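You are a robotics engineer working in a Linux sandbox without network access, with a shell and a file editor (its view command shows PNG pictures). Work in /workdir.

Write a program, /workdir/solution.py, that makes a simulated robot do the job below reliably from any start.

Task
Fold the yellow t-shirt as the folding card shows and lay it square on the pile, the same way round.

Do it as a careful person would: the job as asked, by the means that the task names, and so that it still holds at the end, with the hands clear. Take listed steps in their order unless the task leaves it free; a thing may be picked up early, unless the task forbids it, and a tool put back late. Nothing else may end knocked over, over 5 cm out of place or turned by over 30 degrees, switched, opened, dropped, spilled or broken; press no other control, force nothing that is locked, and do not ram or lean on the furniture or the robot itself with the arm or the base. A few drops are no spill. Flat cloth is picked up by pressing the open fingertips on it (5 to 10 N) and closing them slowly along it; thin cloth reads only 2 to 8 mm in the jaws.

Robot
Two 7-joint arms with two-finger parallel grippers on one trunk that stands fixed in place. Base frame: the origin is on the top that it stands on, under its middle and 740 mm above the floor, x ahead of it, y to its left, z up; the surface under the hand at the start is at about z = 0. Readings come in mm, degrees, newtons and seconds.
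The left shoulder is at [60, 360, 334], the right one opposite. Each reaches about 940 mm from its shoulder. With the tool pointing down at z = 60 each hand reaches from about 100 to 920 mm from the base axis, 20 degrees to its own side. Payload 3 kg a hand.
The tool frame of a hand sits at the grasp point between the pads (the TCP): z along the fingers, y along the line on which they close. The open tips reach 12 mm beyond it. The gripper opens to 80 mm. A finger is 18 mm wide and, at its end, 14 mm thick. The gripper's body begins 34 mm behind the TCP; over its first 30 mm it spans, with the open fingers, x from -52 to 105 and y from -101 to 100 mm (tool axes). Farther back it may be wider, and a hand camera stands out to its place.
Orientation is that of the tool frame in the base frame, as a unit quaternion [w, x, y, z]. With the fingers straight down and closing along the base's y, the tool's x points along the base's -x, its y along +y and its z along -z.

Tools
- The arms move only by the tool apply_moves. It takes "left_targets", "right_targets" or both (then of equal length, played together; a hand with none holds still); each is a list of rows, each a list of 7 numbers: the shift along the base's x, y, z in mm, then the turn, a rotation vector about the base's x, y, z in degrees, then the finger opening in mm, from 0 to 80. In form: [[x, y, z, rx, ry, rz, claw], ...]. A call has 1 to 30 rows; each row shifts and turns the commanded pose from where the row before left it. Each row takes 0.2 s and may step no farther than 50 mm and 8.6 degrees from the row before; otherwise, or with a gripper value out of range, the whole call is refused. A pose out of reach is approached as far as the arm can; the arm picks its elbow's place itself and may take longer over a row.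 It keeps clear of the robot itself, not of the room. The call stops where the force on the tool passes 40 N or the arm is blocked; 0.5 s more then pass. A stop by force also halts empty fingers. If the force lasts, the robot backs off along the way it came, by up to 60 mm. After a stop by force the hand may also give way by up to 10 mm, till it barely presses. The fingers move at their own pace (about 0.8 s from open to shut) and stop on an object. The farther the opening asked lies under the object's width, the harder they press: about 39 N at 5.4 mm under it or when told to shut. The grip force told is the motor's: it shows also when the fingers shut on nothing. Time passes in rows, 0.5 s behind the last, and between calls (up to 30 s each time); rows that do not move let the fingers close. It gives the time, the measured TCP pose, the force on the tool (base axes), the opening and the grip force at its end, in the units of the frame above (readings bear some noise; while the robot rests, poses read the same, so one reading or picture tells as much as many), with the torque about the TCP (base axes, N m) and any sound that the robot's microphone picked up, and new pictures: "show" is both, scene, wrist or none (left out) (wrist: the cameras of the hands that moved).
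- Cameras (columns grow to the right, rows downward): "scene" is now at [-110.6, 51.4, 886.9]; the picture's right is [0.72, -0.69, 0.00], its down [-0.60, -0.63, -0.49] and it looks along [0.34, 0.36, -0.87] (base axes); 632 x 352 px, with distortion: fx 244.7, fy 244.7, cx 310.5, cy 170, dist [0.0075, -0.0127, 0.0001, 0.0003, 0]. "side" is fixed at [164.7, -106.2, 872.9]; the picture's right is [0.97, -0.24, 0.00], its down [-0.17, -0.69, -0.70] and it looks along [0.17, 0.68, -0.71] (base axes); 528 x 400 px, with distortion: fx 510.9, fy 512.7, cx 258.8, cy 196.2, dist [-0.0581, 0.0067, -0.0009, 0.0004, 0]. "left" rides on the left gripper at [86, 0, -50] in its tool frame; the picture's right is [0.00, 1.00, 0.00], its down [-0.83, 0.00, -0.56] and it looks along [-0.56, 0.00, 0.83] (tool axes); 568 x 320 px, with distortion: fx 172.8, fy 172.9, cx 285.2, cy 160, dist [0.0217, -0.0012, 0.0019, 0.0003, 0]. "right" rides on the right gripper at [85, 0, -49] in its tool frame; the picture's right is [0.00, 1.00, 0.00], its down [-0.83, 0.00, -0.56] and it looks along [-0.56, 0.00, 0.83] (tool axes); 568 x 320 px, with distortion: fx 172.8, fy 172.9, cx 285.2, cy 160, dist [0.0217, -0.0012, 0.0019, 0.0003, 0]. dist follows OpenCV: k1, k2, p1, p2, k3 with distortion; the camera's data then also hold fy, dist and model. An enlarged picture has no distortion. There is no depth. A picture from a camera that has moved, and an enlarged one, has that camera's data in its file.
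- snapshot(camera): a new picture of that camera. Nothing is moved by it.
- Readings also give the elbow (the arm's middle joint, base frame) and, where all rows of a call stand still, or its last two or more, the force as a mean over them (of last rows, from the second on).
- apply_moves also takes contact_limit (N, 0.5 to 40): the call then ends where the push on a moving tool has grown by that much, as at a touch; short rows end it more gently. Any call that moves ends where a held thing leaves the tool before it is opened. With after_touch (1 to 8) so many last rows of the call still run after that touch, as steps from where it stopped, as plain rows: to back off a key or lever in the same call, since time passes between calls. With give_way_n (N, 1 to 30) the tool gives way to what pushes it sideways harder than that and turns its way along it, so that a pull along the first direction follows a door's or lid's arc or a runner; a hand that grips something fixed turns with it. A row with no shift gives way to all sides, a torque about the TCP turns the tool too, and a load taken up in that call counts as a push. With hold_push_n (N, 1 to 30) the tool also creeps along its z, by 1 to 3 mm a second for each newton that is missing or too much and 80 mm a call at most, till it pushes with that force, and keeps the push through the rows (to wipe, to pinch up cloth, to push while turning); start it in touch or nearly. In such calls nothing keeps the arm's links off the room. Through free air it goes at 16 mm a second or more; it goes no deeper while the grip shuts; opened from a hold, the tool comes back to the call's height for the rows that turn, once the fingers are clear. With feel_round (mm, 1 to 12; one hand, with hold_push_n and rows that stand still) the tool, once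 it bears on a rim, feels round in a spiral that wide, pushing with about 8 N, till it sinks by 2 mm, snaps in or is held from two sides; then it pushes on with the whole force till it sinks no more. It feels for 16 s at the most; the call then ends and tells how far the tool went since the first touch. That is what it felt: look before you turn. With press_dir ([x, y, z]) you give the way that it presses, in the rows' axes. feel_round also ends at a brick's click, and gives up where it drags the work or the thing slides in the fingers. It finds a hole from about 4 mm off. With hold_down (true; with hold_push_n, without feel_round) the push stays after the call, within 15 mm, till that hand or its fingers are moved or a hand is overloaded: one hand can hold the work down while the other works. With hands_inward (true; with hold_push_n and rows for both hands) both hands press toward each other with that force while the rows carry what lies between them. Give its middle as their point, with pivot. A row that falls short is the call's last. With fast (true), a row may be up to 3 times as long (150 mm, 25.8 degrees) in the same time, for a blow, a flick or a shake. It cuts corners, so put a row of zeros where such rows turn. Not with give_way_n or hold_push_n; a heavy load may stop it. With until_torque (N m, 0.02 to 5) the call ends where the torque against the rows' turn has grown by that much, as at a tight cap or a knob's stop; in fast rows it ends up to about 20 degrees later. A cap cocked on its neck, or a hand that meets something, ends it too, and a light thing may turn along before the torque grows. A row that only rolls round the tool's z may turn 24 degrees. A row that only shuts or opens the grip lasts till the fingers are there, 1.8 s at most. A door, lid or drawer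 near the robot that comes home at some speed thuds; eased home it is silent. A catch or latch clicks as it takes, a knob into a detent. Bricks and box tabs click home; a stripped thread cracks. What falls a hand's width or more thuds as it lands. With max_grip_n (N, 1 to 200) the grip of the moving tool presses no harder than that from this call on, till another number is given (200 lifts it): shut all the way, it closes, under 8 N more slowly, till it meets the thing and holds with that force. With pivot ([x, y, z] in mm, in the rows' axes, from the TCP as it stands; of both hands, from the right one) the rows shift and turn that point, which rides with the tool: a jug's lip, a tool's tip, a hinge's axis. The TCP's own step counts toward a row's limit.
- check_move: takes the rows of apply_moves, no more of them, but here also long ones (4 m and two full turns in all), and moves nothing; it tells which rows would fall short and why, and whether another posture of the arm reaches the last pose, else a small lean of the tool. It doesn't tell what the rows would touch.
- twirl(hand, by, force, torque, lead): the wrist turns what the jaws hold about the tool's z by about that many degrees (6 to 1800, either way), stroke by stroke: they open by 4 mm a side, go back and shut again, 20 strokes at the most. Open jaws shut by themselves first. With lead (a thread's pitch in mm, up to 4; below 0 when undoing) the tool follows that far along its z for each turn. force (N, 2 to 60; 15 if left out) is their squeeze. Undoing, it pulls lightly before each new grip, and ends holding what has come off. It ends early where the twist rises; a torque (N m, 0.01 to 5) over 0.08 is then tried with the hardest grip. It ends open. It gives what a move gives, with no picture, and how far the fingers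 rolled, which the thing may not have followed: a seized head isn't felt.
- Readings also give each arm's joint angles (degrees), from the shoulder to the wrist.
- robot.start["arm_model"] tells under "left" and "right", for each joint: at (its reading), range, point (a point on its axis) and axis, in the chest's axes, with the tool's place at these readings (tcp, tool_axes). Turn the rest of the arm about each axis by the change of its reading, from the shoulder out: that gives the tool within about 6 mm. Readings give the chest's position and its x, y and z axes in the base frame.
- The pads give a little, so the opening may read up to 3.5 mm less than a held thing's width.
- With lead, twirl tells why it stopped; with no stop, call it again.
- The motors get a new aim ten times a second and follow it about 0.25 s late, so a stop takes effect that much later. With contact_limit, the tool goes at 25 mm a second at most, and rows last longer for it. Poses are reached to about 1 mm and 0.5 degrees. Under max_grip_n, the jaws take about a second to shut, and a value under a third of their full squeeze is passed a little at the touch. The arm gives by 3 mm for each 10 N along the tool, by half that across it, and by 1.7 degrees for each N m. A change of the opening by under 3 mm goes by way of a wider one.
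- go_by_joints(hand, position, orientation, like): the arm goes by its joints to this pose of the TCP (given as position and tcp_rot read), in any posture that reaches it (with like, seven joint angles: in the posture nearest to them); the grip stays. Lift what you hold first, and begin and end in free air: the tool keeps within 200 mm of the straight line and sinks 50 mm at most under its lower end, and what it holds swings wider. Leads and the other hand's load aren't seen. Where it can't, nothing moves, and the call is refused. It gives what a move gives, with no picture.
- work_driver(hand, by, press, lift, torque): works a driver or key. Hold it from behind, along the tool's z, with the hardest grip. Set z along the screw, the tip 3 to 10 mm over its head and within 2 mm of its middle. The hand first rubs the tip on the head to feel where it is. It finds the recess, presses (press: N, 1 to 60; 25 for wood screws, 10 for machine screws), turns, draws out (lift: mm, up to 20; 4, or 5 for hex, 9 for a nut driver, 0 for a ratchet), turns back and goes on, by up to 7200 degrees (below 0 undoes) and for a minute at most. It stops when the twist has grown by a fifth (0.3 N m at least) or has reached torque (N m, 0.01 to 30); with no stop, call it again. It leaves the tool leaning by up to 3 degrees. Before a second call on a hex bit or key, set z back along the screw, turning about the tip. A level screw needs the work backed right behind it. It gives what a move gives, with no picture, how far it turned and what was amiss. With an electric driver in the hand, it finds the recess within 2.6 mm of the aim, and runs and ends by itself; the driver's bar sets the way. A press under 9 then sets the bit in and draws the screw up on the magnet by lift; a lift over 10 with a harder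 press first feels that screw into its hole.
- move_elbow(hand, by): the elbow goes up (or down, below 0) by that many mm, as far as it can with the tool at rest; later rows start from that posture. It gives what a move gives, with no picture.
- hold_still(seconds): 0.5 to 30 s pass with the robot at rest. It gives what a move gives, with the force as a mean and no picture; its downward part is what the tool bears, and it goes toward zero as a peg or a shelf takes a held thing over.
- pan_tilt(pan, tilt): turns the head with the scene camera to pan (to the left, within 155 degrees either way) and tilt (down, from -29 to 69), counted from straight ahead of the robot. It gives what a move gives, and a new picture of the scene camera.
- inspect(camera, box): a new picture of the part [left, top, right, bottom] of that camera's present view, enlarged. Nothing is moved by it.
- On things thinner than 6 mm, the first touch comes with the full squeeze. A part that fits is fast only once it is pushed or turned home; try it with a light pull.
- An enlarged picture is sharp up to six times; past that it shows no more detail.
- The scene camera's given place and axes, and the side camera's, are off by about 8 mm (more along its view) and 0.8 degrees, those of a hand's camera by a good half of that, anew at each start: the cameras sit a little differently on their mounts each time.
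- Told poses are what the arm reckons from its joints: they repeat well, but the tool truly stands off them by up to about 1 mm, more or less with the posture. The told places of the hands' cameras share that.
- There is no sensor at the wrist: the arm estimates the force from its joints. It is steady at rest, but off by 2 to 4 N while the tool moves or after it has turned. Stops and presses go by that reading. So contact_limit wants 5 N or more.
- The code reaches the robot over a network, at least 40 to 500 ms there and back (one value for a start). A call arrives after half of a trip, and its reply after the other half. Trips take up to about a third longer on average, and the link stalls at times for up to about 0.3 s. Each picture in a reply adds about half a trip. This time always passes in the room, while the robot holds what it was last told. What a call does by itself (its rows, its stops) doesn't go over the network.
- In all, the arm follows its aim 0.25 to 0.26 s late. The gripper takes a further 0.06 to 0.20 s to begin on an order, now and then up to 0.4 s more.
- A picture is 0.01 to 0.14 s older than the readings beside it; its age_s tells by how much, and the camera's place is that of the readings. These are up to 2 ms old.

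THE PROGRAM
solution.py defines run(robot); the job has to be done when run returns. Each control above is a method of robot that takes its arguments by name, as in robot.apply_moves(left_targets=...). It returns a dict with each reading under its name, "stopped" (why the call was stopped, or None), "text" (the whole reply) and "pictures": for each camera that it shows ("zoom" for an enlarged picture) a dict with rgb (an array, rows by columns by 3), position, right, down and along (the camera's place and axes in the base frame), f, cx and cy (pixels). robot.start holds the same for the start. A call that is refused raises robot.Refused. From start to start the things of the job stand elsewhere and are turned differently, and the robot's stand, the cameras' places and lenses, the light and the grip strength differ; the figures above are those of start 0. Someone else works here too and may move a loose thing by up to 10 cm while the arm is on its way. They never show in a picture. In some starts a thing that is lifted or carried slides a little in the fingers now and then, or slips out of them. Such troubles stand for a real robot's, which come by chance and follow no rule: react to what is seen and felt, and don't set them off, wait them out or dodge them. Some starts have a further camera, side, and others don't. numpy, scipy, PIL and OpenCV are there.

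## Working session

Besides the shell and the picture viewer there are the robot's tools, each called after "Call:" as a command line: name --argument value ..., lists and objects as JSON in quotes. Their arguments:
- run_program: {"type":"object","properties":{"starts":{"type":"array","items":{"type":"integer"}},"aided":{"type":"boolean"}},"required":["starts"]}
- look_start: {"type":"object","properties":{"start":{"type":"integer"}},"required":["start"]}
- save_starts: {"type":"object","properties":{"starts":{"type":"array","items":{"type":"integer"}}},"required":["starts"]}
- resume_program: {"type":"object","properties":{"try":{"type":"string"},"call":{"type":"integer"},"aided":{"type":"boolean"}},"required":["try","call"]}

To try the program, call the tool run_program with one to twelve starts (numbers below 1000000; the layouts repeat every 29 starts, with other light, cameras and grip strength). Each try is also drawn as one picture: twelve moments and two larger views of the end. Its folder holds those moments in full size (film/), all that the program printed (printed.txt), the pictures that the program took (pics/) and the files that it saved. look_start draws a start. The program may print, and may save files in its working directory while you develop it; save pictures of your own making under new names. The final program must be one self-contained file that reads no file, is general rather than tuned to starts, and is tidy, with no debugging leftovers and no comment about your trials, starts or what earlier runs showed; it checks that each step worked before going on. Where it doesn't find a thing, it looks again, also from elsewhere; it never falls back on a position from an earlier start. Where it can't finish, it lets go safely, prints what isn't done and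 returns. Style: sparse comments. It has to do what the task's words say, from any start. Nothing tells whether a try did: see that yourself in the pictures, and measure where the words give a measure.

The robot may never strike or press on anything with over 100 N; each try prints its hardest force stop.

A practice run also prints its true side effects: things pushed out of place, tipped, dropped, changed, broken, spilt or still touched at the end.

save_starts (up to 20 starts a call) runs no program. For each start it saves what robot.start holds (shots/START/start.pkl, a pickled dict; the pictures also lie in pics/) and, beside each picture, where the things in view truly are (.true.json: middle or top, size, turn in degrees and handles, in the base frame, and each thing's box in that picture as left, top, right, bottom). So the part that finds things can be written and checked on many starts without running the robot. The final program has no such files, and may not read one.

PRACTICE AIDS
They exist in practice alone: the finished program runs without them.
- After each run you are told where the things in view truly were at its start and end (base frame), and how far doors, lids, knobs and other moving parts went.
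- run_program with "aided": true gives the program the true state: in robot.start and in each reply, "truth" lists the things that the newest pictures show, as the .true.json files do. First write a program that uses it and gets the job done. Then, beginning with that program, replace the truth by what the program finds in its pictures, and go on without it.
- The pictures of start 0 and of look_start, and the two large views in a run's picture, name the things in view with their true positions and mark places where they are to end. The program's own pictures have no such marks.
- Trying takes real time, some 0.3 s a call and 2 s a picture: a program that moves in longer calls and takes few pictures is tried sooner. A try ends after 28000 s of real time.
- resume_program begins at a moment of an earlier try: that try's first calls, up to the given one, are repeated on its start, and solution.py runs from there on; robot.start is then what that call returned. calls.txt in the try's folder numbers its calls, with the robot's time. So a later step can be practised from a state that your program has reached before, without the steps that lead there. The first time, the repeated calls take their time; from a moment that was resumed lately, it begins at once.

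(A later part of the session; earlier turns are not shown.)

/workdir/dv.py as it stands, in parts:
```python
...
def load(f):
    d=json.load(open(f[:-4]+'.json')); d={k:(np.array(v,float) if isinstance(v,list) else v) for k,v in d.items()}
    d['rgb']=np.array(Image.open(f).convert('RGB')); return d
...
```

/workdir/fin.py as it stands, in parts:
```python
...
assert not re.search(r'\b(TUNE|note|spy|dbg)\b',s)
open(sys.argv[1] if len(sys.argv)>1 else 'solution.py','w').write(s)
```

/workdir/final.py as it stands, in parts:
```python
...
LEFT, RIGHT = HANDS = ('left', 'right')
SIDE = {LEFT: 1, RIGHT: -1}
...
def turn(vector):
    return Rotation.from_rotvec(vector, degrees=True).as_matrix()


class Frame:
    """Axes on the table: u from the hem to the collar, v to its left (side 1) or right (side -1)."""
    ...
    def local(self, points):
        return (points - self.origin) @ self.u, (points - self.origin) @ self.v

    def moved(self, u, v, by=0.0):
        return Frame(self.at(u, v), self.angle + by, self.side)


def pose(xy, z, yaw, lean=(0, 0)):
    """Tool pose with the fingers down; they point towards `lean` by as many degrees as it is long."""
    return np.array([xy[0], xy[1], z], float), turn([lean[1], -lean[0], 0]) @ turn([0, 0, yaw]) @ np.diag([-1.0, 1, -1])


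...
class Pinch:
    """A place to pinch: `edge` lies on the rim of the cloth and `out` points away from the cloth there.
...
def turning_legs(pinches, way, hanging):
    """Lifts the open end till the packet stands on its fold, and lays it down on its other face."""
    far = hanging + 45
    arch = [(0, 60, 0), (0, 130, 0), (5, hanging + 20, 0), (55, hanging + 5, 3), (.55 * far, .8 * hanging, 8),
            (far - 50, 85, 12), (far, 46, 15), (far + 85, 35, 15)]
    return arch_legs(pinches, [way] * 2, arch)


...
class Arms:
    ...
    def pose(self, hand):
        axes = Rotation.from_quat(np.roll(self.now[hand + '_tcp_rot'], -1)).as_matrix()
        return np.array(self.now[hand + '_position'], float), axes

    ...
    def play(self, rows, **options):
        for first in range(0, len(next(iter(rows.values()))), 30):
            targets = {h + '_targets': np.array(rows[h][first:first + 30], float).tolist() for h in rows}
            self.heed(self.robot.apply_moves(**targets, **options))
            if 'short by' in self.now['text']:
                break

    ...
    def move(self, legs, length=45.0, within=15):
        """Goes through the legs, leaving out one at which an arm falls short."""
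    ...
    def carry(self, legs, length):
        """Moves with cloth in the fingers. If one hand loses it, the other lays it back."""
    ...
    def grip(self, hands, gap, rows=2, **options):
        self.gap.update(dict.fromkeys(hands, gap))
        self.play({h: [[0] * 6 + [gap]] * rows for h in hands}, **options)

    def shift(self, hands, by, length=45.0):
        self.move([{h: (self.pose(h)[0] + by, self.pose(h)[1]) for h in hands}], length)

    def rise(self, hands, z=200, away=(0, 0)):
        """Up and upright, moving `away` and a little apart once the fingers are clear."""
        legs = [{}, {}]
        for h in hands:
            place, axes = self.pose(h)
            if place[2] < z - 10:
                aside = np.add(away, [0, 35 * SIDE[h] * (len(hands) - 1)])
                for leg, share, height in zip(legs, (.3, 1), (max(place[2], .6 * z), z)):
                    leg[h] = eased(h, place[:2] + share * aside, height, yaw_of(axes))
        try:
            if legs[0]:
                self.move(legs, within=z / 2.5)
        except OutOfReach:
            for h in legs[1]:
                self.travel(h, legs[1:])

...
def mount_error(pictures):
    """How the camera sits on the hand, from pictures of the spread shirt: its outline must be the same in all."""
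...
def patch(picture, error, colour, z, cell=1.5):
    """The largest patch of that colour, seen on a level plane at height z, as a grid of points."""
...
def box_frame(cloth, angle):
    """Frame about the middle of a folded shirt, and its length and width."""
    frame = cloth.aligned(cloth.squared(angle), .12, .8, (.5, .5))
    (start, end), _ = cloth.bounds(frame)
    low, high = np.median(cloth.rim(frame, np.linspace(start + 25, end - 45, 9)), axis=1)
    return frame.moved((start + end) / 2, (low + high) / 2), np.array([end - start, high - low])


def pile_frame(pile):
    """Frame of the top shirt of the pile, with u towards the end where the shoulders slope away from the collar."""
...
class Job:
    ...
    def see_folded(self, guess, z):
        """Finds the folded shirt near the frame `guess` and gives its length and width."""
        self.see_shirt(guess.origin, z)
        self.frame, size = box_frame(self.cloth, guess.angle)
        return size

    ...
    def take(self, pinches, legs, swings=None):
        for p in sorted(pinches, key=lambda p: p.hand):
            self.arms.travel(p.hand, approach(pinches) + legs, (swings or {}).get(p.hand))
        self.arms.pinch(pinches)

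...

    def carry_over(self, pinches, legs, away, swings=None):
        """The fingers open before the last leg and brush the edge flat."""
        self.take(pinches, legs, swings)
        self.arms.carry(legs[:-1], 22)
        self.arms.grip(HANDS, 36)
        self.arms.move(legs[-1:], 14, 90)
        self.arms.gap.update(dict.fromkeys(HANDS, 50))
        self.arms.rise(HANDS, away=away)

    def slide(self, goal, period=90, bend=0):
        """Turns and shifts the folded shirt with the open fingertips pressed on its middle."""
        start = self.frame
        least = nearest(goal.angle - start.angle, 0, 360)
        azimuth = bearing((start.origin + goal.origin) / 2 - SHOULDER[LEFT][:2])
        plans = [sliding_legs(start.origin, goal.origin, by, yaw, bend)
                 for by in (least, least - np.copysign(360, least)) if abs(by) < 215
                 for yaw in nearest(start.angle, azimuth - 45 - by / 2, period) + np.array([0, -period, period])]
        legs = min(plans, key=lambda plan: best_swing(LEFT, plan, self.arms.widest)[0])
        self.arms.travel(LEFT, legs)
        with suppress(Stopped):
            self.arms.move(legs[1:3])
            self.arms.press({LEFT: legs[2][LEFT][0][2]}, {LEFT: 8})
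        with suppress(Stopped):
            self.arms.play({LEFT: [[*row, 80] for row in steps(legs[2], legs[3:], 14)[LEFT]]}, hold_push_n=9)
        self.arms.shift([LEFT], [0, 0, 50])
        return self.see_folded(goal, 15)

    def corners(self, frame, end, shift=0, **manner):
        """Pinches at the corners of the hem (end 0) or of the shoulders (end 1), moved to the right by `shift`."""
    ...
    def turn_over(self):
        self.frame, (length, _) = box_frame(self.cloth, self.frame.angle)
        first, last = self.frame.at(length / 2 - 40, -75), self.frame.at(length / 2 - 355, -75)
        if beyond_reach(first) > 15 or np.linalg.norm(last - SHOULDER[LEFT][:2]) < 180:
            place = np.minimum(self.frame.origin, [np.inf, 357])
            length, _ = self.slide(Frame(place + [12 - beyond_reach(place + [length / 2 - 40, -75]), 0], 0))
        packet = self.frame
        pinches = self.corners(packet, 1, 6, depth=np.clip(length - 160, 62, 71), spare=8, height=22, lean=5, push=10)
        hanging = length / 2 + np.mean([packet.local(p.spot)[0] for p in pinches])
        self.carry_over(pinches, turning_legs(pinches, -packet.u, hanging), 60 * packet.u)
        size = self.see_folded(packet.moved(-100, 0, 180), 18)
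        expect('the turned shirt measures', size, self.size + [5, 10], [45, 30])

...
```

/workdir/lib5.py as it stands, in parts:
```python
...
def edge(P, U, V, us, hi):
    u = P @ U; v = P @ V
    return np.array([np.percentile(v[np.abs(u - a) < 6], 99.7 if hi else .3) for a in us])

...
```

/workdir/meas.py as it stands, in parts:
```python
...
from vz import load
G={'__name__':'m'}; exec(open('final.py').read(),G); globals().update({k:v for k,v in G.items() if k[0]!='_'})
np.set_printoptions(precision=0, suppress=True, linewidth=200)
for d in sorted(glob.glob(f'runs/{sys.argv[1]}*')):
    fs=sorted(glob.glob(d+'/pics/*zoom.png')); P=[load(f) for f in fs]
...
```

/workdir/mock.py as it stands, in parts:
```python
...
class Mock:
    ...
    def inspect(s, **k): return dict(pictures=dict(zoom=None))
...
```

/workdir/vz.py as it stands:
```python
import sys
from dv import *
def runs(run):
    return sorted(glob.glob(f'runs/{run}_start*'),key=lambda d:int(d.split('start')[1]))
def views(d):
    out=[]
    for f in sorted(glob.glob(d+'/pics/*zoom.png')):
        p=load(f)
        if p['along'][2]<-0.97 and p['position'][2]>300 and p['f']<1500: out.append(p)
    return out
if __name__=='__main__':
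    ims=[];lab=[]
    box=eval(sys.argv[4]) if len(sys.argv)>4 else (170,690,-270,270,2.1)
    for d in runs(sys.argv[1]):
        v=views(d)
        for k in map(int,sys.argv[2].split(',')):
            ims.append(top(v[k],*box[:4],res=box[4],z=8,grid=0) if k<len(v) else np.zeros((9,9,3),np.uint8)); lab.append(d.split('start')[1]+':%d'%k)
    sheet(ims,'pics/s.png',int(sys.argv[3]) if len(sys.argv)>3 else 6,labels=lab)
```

View /workdir/pics/s.png

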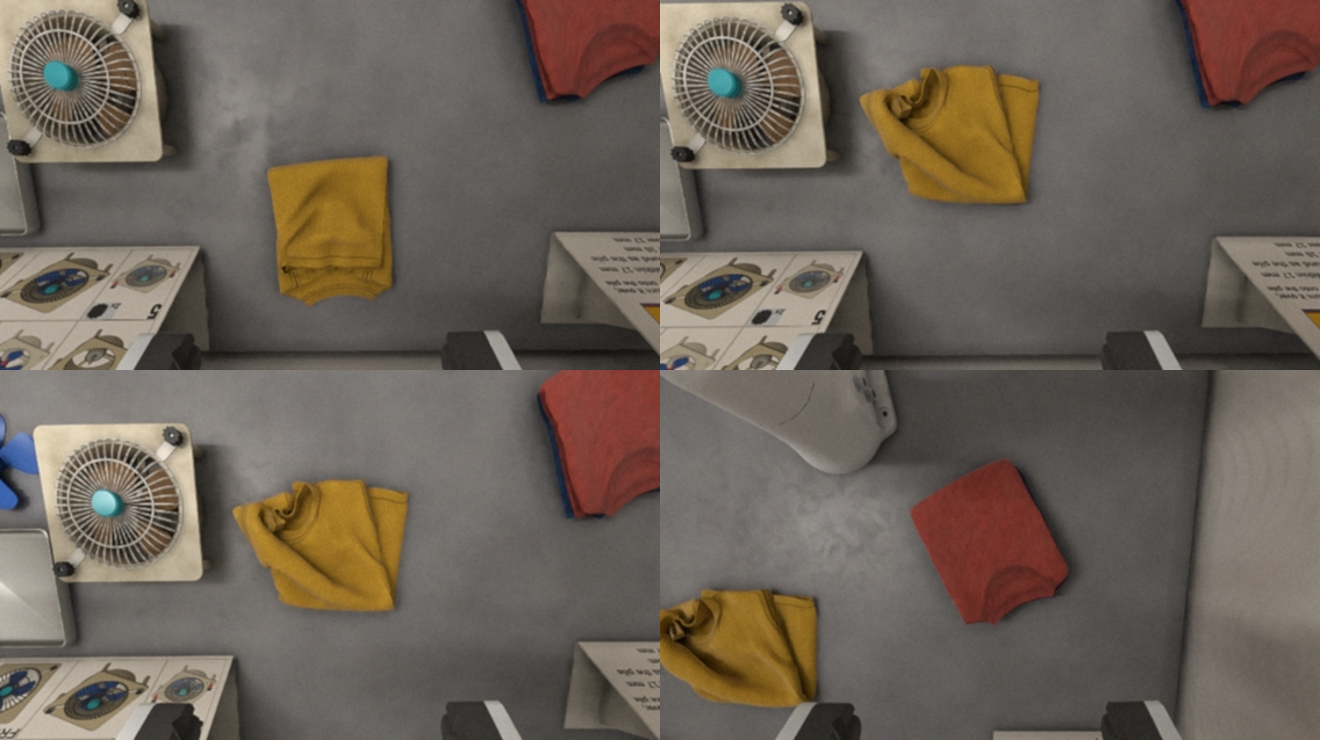

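```bash
cd /workdir && cat > mkp.py <<'EOF'
# usage: mkp.py RUN ZOOMNAME body.py  -> solution.py = final.py + probe with the job state of that moment
import sys, glob, numpy as np
from vz import load
G={'__name__':'m'}; exec(open('final.py').read(),G); globals().update({k:v for k,v in G.items() if k[0]!='_'})
d=glob.glob(f'runs/{sys.argv[1]}*')[0]
P=[load(f) for f in sorted(glob.glob(d+'/pics/*zoom.png'))[:4]]
e=mount_error(P[:3]); pile,sz=pile_frame(patch(P[3],e,red,35))
j=Job.__new__(Job); j.cloth=patch(load(f'{d}/pics/{sys.argv[2]}_zoom.png'),e,yellow,18)
packet,(length,_)=box_frame(j.cloth,0)
pinches = j.corners(packet, 1, 6, depth=np.clip(length - 160, 62, 71), spare=8, height=22, lean=5, push=10)
hanging = length / 2 + np.mean([packet.local(p.spot)[0] for p in pinches])
print(packet.origin,packet.angle,length,hanging,[(p.edge,packet.local(p.edge)) for p in pinches])
open('solution.py','w').write(open('final.py').read()+f'''
def state(robot):
    job = Job(robot); job.error = np.array({e.tolist()}); job.arms.gap = {{h: min(80, robot.start[h + "_finger_gap"]) for h in HANDS}}
    job.pile = Frame({pile.origin.tolist()}, {pile.angle}); job.size = np.array({sz.tolist()}); job.arms.widest = max(375, job.pile.origin[1] + 60)
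    packet = job.frame = Frame({packet.origin.tolist()}, {packet.angle})
    pinches = [Pinch(h, np.array(e), packet.u, packet.angle - 90 * SIDE[h], depth={pinches[0].depth}, spare=8, height=22, lean=5, push=10) for h, e in zip(HANDS, {[p.edge.tolist() for p in pinches]})]
    return job, packet, pinches, {hanging}
def tell(job, what, pics=True):
    n = job.arms.now
    with open('log.txt', 'a') as f: print(what, *[f"| {{h}} {{np.round(n[h + '_position'])}} F {{np.round(n[h + '_contact_force'], 1)}} gap {{n[h + '_finger_gap']}}" for h in HANDS], file=f)
    if pics:
        for h in HANDS: job.robot.snapshot(camera=h)
'''+open(sys.argv[3]).read())
EOF
cat > p1.py <<'EOF'
def run(robot):
    job, packet, pinches, hanging = state(robot); A = job.arms
    legs = turning_legs(pinches, -packet.u, hanging)
    tell(job, 'carried')
    A.grip(HANDS, 36); tell(job, 'opened')
    A.move(legs[-1:], 14, 90); tell(job, 'brushed')
    A.gap.update(dict.fromkeys(HANDS, 50))
    A.rise(HANDS, away=60 * packet.u); tell(job, 'risen')
    job.see_folded(packet.moved(-100, 0, 180), 18)
EOF
python mkp.py 081_start523 083 p1.py; sed -n 65,78p runs/081_start523/calls.txt; head -3 runs/081_start523/calls.txt
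```

```text
[569.83140373 231.74255776] 3.38439128691411 232.78549400865768 152.74144703064354 [(array([677.93727222, 303.97520946]), (np.float64(112.18153940424105), np.float64(65.72470610296352))), (array([676.90023557, 157.78168952]), (np.float64(102.5158606483883), np.float64(-80.15262377494018)))]
65 131.5 s go_by_joints
66 134.7 s go_by_joints
67 137.2 s apply_moves
68 141.1 s apply_moves
69 142.1 s apply_moves
70 143.1 s apply_moves
71 144.1 s apply_moves
72 147.2 s apply_moves
73 151.8 s apply_moves
74 153.4 s apply_moves
75 155.5 s apply_moves
76 157.3 s apply_moves
77 160.1 s go_by_joints
78 161.5 s apply_moves
1 1.4 s apply_moves
2 4.1 s go_by_joints
3 6.5 s go_by_joints
```

Call:
resume_program --try "081_start523" --call 73

```text
start 523: the program crashed; ended at 166 s after 14 calls; force stops 0; side effects: none; picture: runs/082_start523/film.png
truly, at the start (base frame, mm): yellow t-shirt middle [436.0, 301.0, 2.0], its own corners (two of the hem, then the upper outer ends) [[193.0, 450.0, 2.0], [217.0, 118.0, 2.0], [568.0, 57.0, 3.0], [533.0, 560.0, 3.0]], the middle of its top edge [638.0, 315.0, 2.0], 100% lying open; leaflet middle [689.0, -200.0, 133.0], turned -90.0 degrees; folded red t-shirt middle [249.0, 595.0, 31.0], turned -64.0 degrees; folded blue t-shirt middle [256.0, 601.0, 10.0], turned -67.0 degrees; exhaust fan middle [350.0, -110.0, 37.0], turned -90.0 degrees; folding card middle [657.0, 755.0, 107.0], turned -91.0 degrees
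truly, at the end (base frame, mm): yellow t-shirt middle [411.0, 170.0, 14.0], its own corners (two of the hem, then the upper outer ends) [[320.0, 186.0, 10.0], [319.0, 239.0, 9.0], [365.0, 157.0, 24.0], [326.0, 116.0, 10.0]], the middle of its top edge [366.0, 123.0, 35.0], 30% lying open; black thumb nut middle [436.0, -196.0, 70.0], turned -90.0 degrees; scrap tray middle [472.0, -350.0, 13.0], turned -90.0 degrees; new propeller middle [270.0, -335.0, 13.0], turned -93.0 degrees
Traceback (most recent call last):
  File "solution.py", line 946, in run
    job.see_folded(packet.moved(-100, 0, 180), 18)
    ~~~~~~~~~~~~~~^^^^^^^^^^^^^^^^^^^^^^^^^^^^^^^^
  File "solution.py", line 707, in see_folded
    self.see_shirt(guess.origin, z)
    ~~~~~~~~~~~~~~^^^^^^^^^^^^^^^^^
  File "solution.py", line 703, in see_shirt
    self.cloth = self.find(yellow, z, 15e3, guess)
                 ~~~~~~~~~^^^^^^^^^^^^^^^^^^^^^^^^
  File "solution.py", line 693, in find
    self.picture = self.arms.look([place[0], min(place[1], self.pile.origin[1] + 40 if self.pile else 900)])
                   ~~~~~~~~~~~~~~^^^^^^^^^^^^^^^^^^^^^^^^^^^^^^^^^^^^^^^^^^^^^^^^^^^^^^^^^^^^^^^^^^^^^^^^^^^
  File "solution.py", line 479, in look
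    height, width = self.robot.start['pictures'][LEFT]['rgb'].shape[:2]
                    ~~~~~~~~~~~~~~~~~~~~~~~~~~~~^^^^^^
KeyError: 'left'
```

```bash
cd /workdir && cat runs/082_start523/log.txt; ls runs/082_start523/pics runs/082_start523/film; cat > pv2.py <<'EOF'
import sys,glob
from PIL import Image
fs=[f for f in sorted(glob.glob(f'runs/{sys.argv[1]}*/pics/*.png')) if '000_' not in f]
if len(sys.argv)>3: fs=[f for f in fs if sys.argv[3] in f]
n=int(sys.argv[2]); ims=[Image.open(f) for f in fs]
W=min(660,1400//n); ims=[i.resize((W,int(W*i.size[1]/i.size[0]))) for i in ims]
H=max(i.size[1] for i in ims); s=Image.new('RGB',(n*W,-(-len(ims)//n)*H))
for k,i in enumerate(ims): s.paste(i,((k%n)*W,(k//n)*H))
s.save('pics/s.png'); print([f.split('/')[-1] for f in fs])
EOF
python pv2.py 082 2
```

```text
carried | left [409. 288.  45.] F [ 3.   0.3 -0.7] gap 9.3 | right [409. 140.  44.] F [-2.9  1.5  0. ] gap 8.6
opened | left [409. 288.  45.] F [ 2.6  2.  -1.7] gap 36.2 | right [409. 141.  44.] F [-2.7 -0.2 -0.9] gap 35.5
brushed | left [325. 283.  35.] F [ 1.5  2.2 -1.7] gap 36.2 | right [324. 138.  35.] F [-2.7 -0.8 -0.6] gap 35.8
risen | left [385. 322. 200.] F [ 3.2  2.8 -1.1] gap 50.2 | right [384. 106. 200.] F [-2.1  1.1 -1.3] gap 49.6
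runs/082_start523/film:
00_0s.png
01_12s.png
02_27s.png
03_51s.png
04_62s.png
05_75s.png
06_86s.png
07_101s.png
08_114s.png
09_137s.png
10_156s.png
11_166s.png

runs/082_start523/pics:
096_left.json
096_left.png
097_right.json
097_right.png
099_left.json
099_left.png
100_right.json
100_right.png
103_left.json
103_left.png
104_right.json
104_right.png
106_left.json
106_left.png
107_right.json
107_right.png
['096_left.png', '097_right.png', '099_left.png', '100_right.png', '103_left.png', '104_right.png', '106_left.png', '107_right.png']
```

View /workdir/pics/s.png

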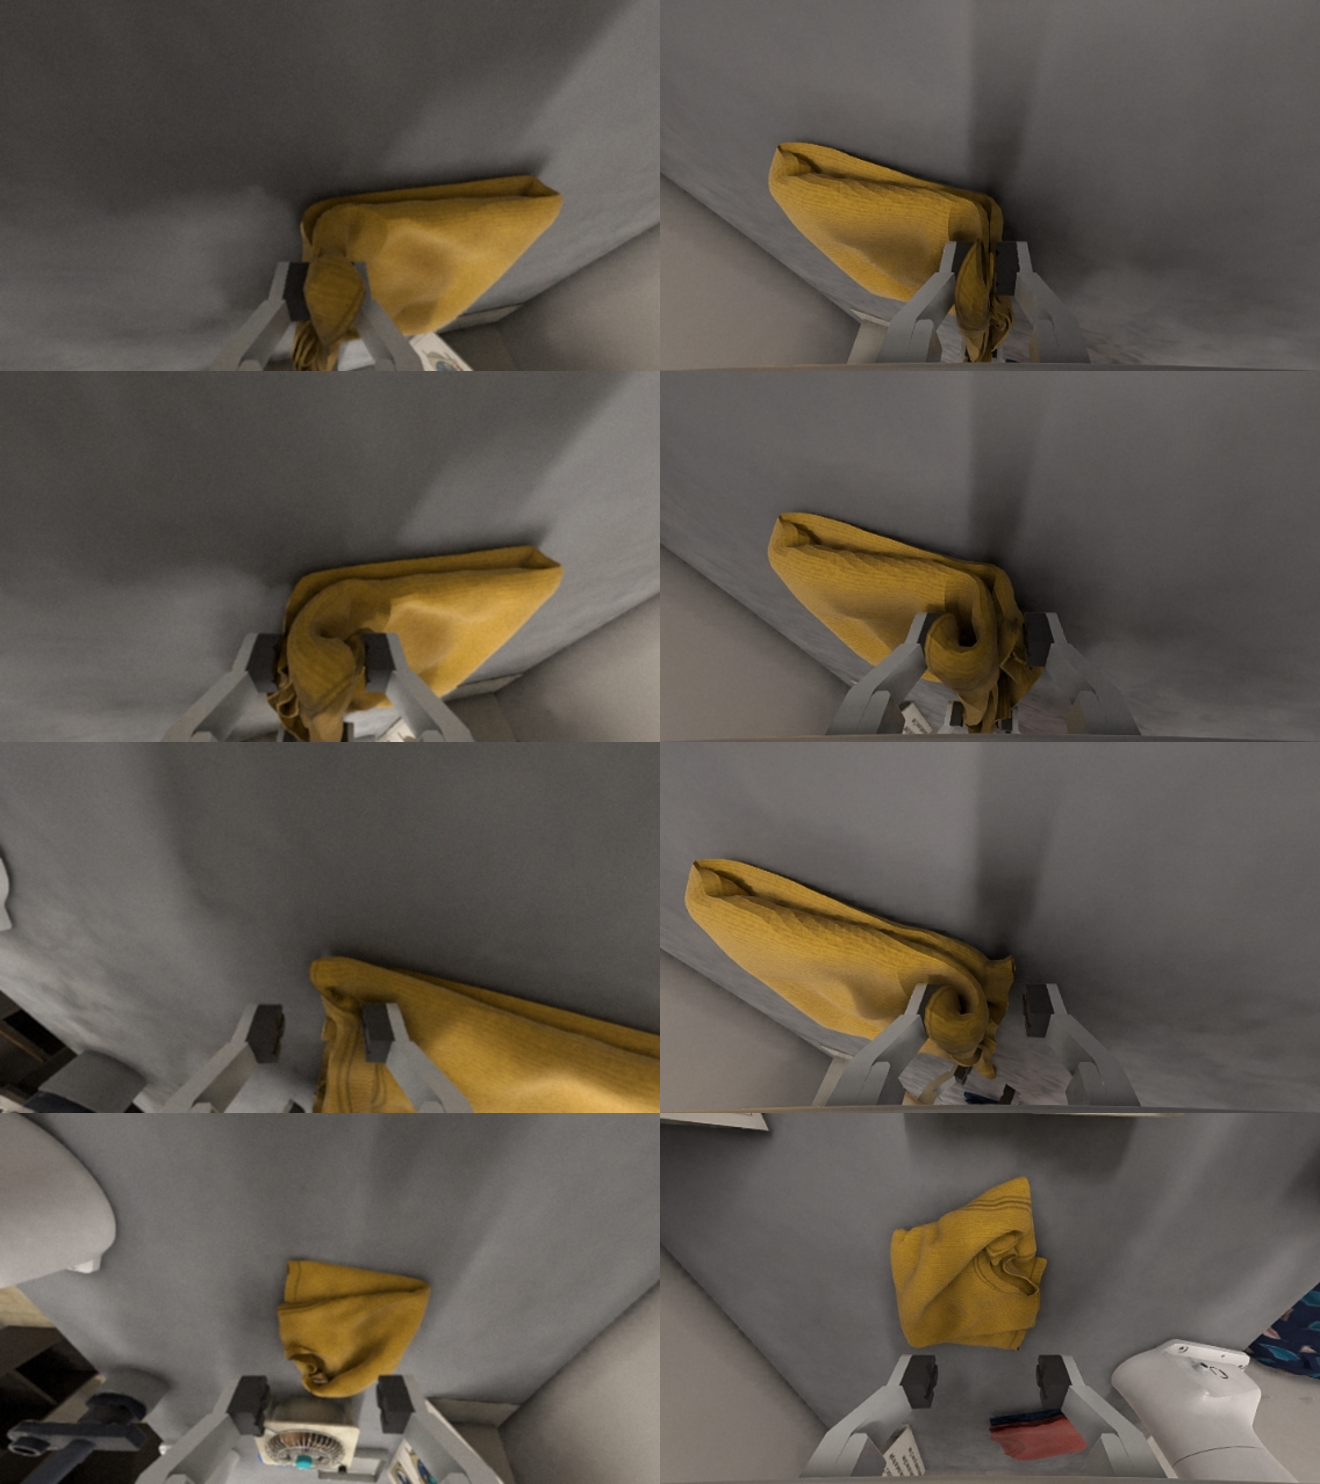

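```bash
cd /workdir && python - <<'EOF'
s=open('mkp.py').read()
s=s.replace("    job = Job(robot);","    robot.start['pictures'] = {{LEFT: dict(rgb=np.zeros((320, 568, 3)))}}\n    job = Job(robot);")
open('mkp.py','w').write(s)
EOF
cat > p1.py <<'EOF'
def run(robot):
    job, packet, pinches, hanging = state(robot); A = job.arms
    legs = turning_legs(pinches, -packet.u, hanging)
    z = lambda: robot.inspect(camera=RIGHT, box=[170, 170, 400, 320])
    z()
    A.grip(HANDS, 36); z()
    A.move(legs[-1:], 14, 90); z()
    A.gap.update(dict.fromkeys(HANDS, 50))
    A.shift([LEFT], [10, 0, 60]); robot.inspect(camera=LEFT, box=[170, 170, 400, 320])
    A.grip([RIGHT], 50); z()
    for k in range(4):
        A.shift([RIGHT], [6, -3, 24]); z()
    robot.inspect(camera=LEFT, box=[170, 170, 400, 320])
    A.shift([RIGHT], [6, -3, 24]); z()
    A.shift([RIGHT], [6, -3, 24]); z()
EOF
python mkp.py 081_start523 083 p1.py
```

```text
[569.83140373 231.74255776] 3.38439128691411 232.78549400865768 152.74144703064354 [(array([677.93727222, 303.97520946]), (np.float64(112.18153940424105), np.float64(65.72470610296352))), (array([676.90023557, 157.78168952]), (np.float64(102.5158606483883), np.float64(-80.15262377494018)))]
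```

Call:
resume_program --try "081_start523" --call 73

```text
start 523: the program ran to its end; ended at 165 s after 22 calls; force stops 0; side effects: none; picture: runs/083_start523/film.png
truly, at the start (base frame, mm): yellow t-shirt middle [436.0, 301.0, 2.0], its own corners (two of the hem, then the upper outer ends) [[193.0, 450.0, 2.0], [217.0, 118.0, 2.0], [568.0, 57.0, 3.0], [533.0, 560.0, 3.0]], the middle of its top edge [638.0, 315.0, 2.0], 100% lying open; leaflet middle [689.0, -200.0, 133.0], turned -90.0 degrees; folded red t-shirt middle [249.0, 595.0, 31.0], turned -64.0 degrees; folded blue t-shirt middle [256.0, 601.0, 10.0], turned -67.0 degrees; exhaust fan middle [350.0, -110.0, 37.0], turned -90.0 degrees; folding card middle [657.0, 755.0, 107.0], turned -91.0 degrees
truly, at the end (base frame, mm): yellow t-shirt middle [408.0, 180.0, 14.0], its own corners (two of the hem, then the upper outer ends) [[321.0, 183.0, 12.0], [319.0, 238.0, 7.0], [370.0, 189.0, 22.0], [320.0, 155.0, 23.0]], the middle of its top edge [347.0, 136.0, 41.0], 29% lying open; exhaust fan middle [350.0, -110.0, 37.0], turned -90.0 degrees; folded red t-shirt middle [249.0, 595.0, 31.0], turned -64.0 degrees; folded blue t-shirt middle [256.0, 601.0, 10.0], turned -67.0 degrees
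```

```bash
cd /workdir && python pv2.py 083 3
```

```text
['097_zoom.png', '099_zoom.png', '102_zoom.png', '104_zoom.png', '106_zoom.png', '108_zoom.png', '110_zoom.png', '112_zoom.png', '114_zoom.png', '115_zoom.png', '117_zoom.png', '120_zoom.png']
```

View /workdir/pics/s.png

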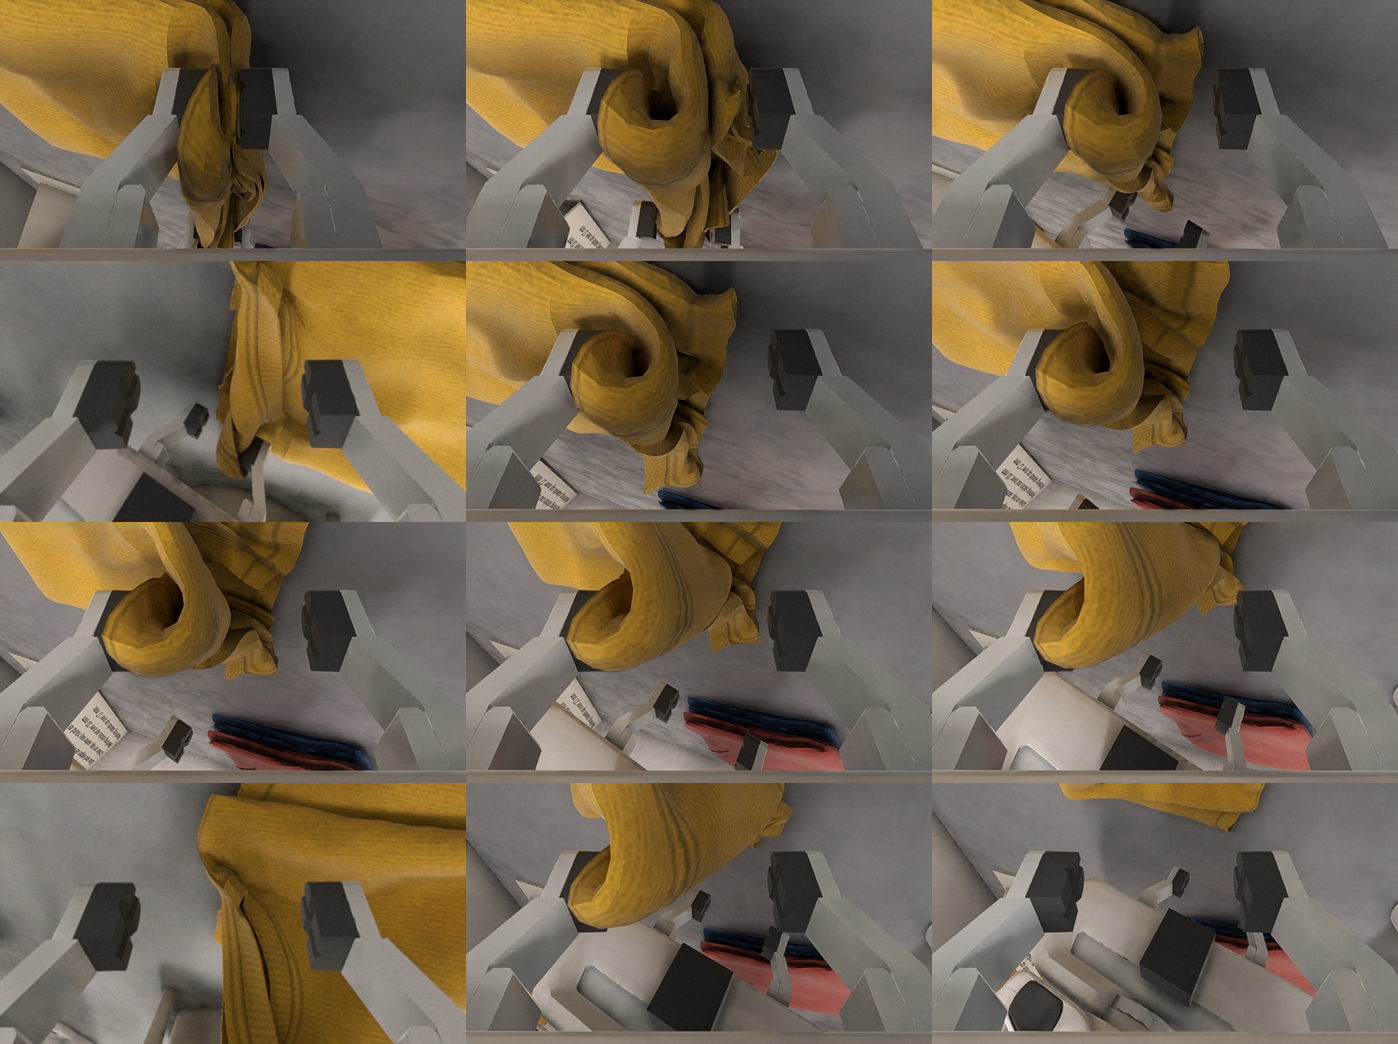

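```bash
cd /workdir && cat > p1.py <<'EOF'
def run(robot):
    job, packet, pinches, hanging = state(robot); A = job.arms
    legs = turning_legs(pinches, -packet.u, hanging)
    z = lambda: robot.inspect(camera=RIGHT, box=[170, 170, 400, 320])
    A.grip(HANDS, 36)
    A.move(legs[-1:], 14, 90)
    A.gap[LEFT] = 50
    A.rise([LEFT], away=(60, 60))
    u, v = np.r_[packet.u, 0], np.r_[packet.v, 0]
    A.grip([RIGHT], 80); z()
    A.grip([RIGHT], 36)
    w = lambda d: A.play({RIGHT: [[*(k * d), 0, 0, 0, 36] for k in (1, -2, 2, -2, 1)]}, fast=True)
    w(20 * v); z()
    w(25 * u); z()
    A.play({RIGHT: [[0, 0, k * 30, 0, 0, 0, 36] for k in (1, -1, 1, -1)]}, fast=True); z()
    A.grip([RIGHT], 0); A.grip([RIGHT], 36); z()
    p, R = A.pose(RIGHT)
    A.move([{RIGHT: (p + [0, 0, 15], turn(-25 * v) @ R)}]); z()
    A.move([{RIGHT: (p, R)}])
    A.move([{RIGHT: (p + [0, 0, 15], turn(30 * u) @ R)}]); z()
    A.move([{RIGHT: (p, R)}])
    A.move([{RIGHT: (p, turn([0, 0, 40]) @ R)}]); z()
    A.move([{RIGHT: (p, turn([0, 0, -40]) @ R)}]); z()
EOF
python mkp.py 081_start523 083 p1.py >/dev/null
```

```text
(no output)
```

Call:
resume_program --try "081_start523" --call 73

```text
start 523: the program ran to its end; ended at 182 s after 25 calls; force stops 0; side effects: child tee is still touched; picture: runs/084_start523/film.png
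truly, at the start (base frame, mm): yellow t-shirt middle [436.0, 301.0, 2.0], its own corners (two of the hem, then the upper outer ends) [[193.0, 450.0, 2.0], [217.0, 118.0, 2.0], [568.0, 57.0, 3.0], [533.0, 560.0, 3.0]], the middle of its top edge [638.0, 315.0, 2.0], 100% lying open; leaflet middle [689.0, -200.0, 133.0], turned -90.0 degrees; folded red t-shirt middle [249.0, 595.0, 31.0], turned -64.0 degrees; folded blue t-shirt middle [256.0, 601.0, 10.0], turned -67.0 degrees; exhaust fan middle [350.0, -110.0, 37.0], turned -90.0 degrees; folding card middle [657.0, 755.0, 107.0], turned -91.0 degrees
truly, at the end (base frame, mm): yellow t-shirt middle [407.0, 204.0, 12.0], its own corners (two of the hem, then the upper outer ends) [[323.0, 187.0, 10.0], [320.0, 238.0, 8.0], [368.0, 183.0, 22.0], [377.0, 245.0, 7.0]], the middle of its top edge [296.0, 223.0, 2.0], 27% lying open; exhaust fan middle [350.0, -110.0, 37.0], turned -90.0 degrees; folded red t-shirt middle [249.0, 595.0, 31.0], turned -64.0 degrees; folded blue t-shirt middle [256.0, 601.0, 10.0], turned -67.0 degrees
```

```bash
cd /workdir && python pv2.py 084 3
```

```text
['102_zoom.png', '105_zoom.png', '107_zoom.png', '110_zoom.png', '113_zoom.png', '115_zoom.png', '119_zoom.png', '122_zoom.png', '124_zoom.png']
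```

View /workdir/pics/s.png

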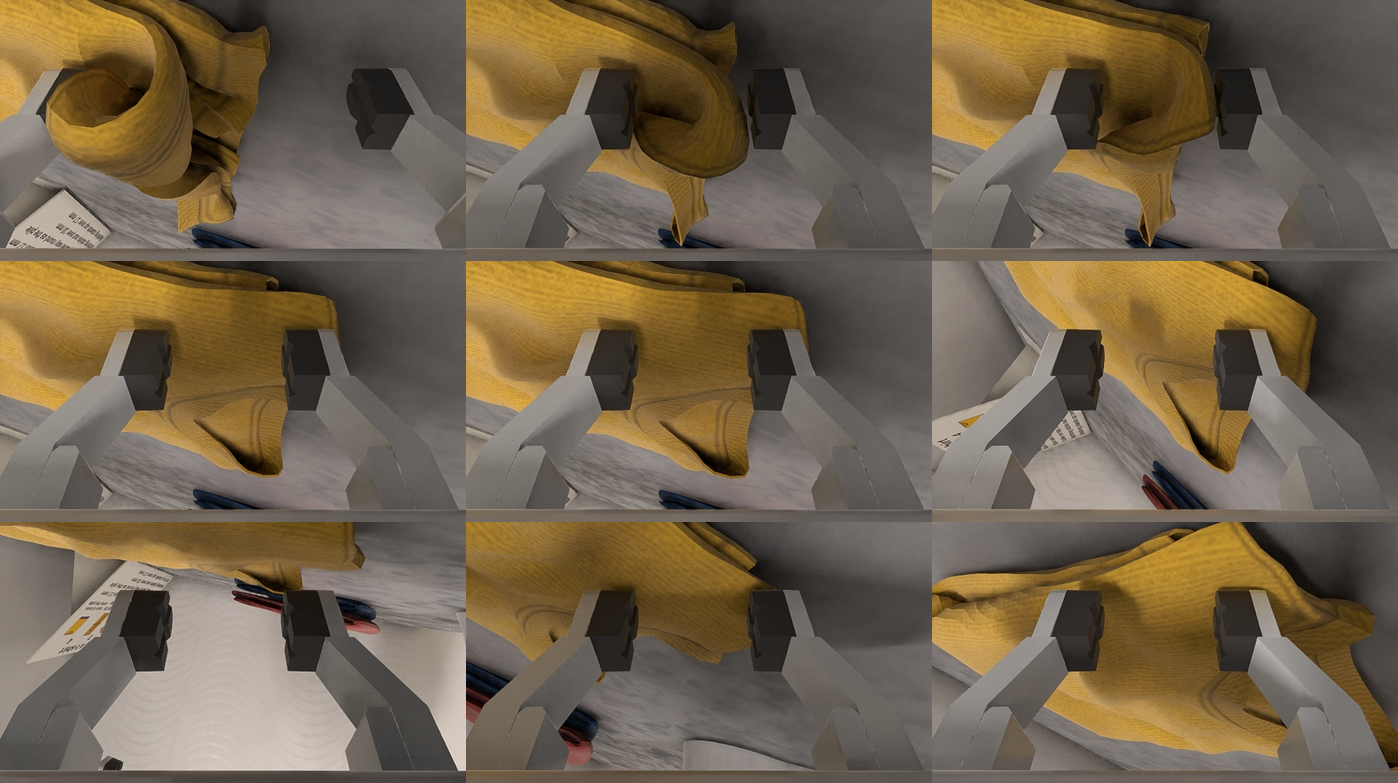

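```bash
cd /workdir && cat > p1.py <<'EOF'
def run(robot):
    job, packet, pinches, hanging = state(robot); A = job.arms
    legs = turning_legs(pinches, -packet.u, hanging)
    def z():
        for h in HANDS: robot.inspect(camera=h, box=[170, 170, 400, 320])
    u, v = np.r_[packet.u, 0], np.r_[packet.v, 0]
    A.grip(HANDS, 36)
    A.play({h: [[*(k * 18 * v), 0, 0, 0, 36] for k in (1, -2, 2, -2, 1)] for h in HANDS}); z()
    A.move(legs[-1:], 14, 90); z()
    A.gap.update(dict.fromkeys(HANDS, 50))
    A.rise(HANDS, away=60 * packet.u)
    job.see_folded(packet.moved(-100, 0, 180), 18)
EOF
python mkp.py 081_start523 083 p1.py >/dev/null
```

```text
(no output)
```

Call:
resume_program --try "081_start523" --call 73

```text
start 523: the program ran to its end; ended at 167 s after 12 calls; force stops 0; side effects: none; picture: runs/085_start523/film.png
truly, at the start (base frame, mm): yellow t-shirt middle [436.0, 301.0, 2.0], its own corners (two of the hem, then the upper outer ends) [[193.0, 450.0, 2.0], [217.0, 118.0, 2.0], [568.0, 57.0, 3.0], [533.0, 560.0, 3.0]], the middle of its top edge [638.0, 315.0, 2.0], 100% lying open; leaflet middle [689.0, -200.0, 133.0], turned -90.0 degrees; folded red t-shirt middle [249.0, 595.0, 31.0], turned -64.0 degrees; folded blue t-shirt middle [256.0, 601.0, 10.0], turned -67.0 degrees; exhaust fan middle [350.0, -110.0, 37.0], turned -90.0 degrees; folding card middle [657.0, 755.0, 107.0], turned -91.0 degrees
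truly, at the end (base frame, mm): yellow t-shirt middle [457.0, 214.0, 13.0], its own corners (two of the hem, then the upper outer ends) [[373.0, 187.0, 8.0], [364.0, 235.0, 8.0], [423.0, 188.0, 23.0], [420.0, 250.0, 8.0]], the middle of its top edge [348.0, 220.0, 2.0], 26% lying open; black thumb nut middle [436.0, -196.0, 70.0], turned -90.0 degrees; scrap tray middle [472.0, -350.0, 13.0], turned -90.0 degrees; new propeller middle [270.0, -335.0, 13.0], turned -93.0 degrees
```

```bash
cd /workdir && python pv2.py 085 2
```

```text
['100_zoom.png', '101_zoom.png', '103_zoom.png', '104_zoom.png', '110_zoom.png']
```

View /workdir/pics/s.png

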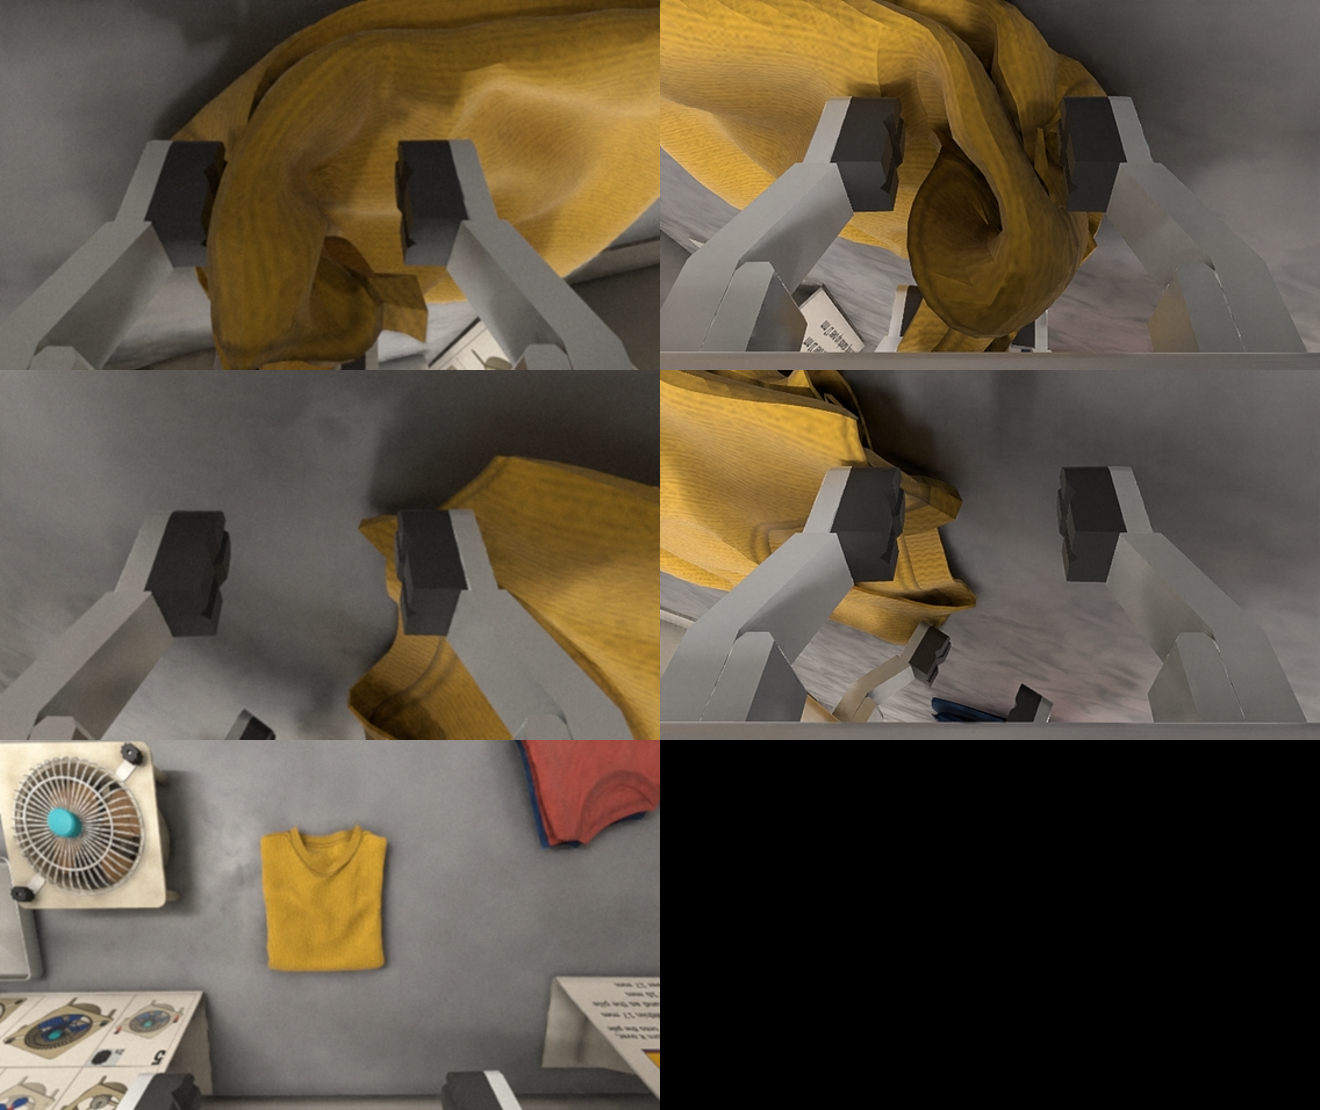

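```bash
cd /workdir && cp final.py final_081.py && python - <<'EOF'
s=open('final.py').read()
old=s[s.index("    def carry_over(self"):s.index("    def slide(self, goal")]
new='''    def carry_over(self, pinches, legs, away, swings=None, shake=None):
        """The fingers open before the last leg and brush the edge flat."""
        self.take(pinches, legs, swings)
        self.arms.carry(legs[:-1], 22)
        self.arms.grip(HANDS, 36)
        if shake is not None:
            self.arms.shake(shake)
        self.arms.move(legs[-1:], 14, 90)
        self.arms.gap.update(dict.fromkeys(HANDS, 50))
        self.arms.rise(HANDS, away=away)

'''
s=s.replace(old,new)
s=s.replace("-packet.u, hanging), 60 * packet.u)","-packet.u, hanging), 60 * packet.u, shake=18 * packet.v)")
s=s.replace('''    def rise(self, hands, z=200''','''    def shake(self, way):
        """Moves both hands to and fro, which frees cloth that hangs on a pad."""
        self.play({h: [[*(k * way), 0, 0, 0, 0, self.gap[h]] for k in (1, -2, 2, -2, 1)] for h in HANDS})

    def rise(self, hands, z=200''')
open('final.py','w').write(s)
EOF
diff final_081.py final.py; awk 'length>120' final.py; cp final.py solution.py; python -m py_compile solution.py
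```

```text
427a428,431
>     def shake(self, way):
>         """Moves both hands to and fro, which frees cloth that hangs on a pad."""
>         self.play({h: [[*(k * way), 0, 0, 0, 0, self.gap[h]] for k in (1, -2, 2, -2, 1)] for h in HANDS})
> 
725c729
<     def carry_over(self, pinches, legs, away, swings=None):
---
>     def carry_over(self, pinches, legs, away, swings=None, shake=None):
729a734,735
>         if shake is not None:
>             self.arms.shake(shake)
856c862
<         self.carry_over(pinches, turning_legs(pinches, -packet.u, hanging), 60 * packet.u)
---
>         self.carry_over(pinches, turning_legs(pinches, -packet.u, hanging), 60 * packet.u, shake=18 * packet.v)
```

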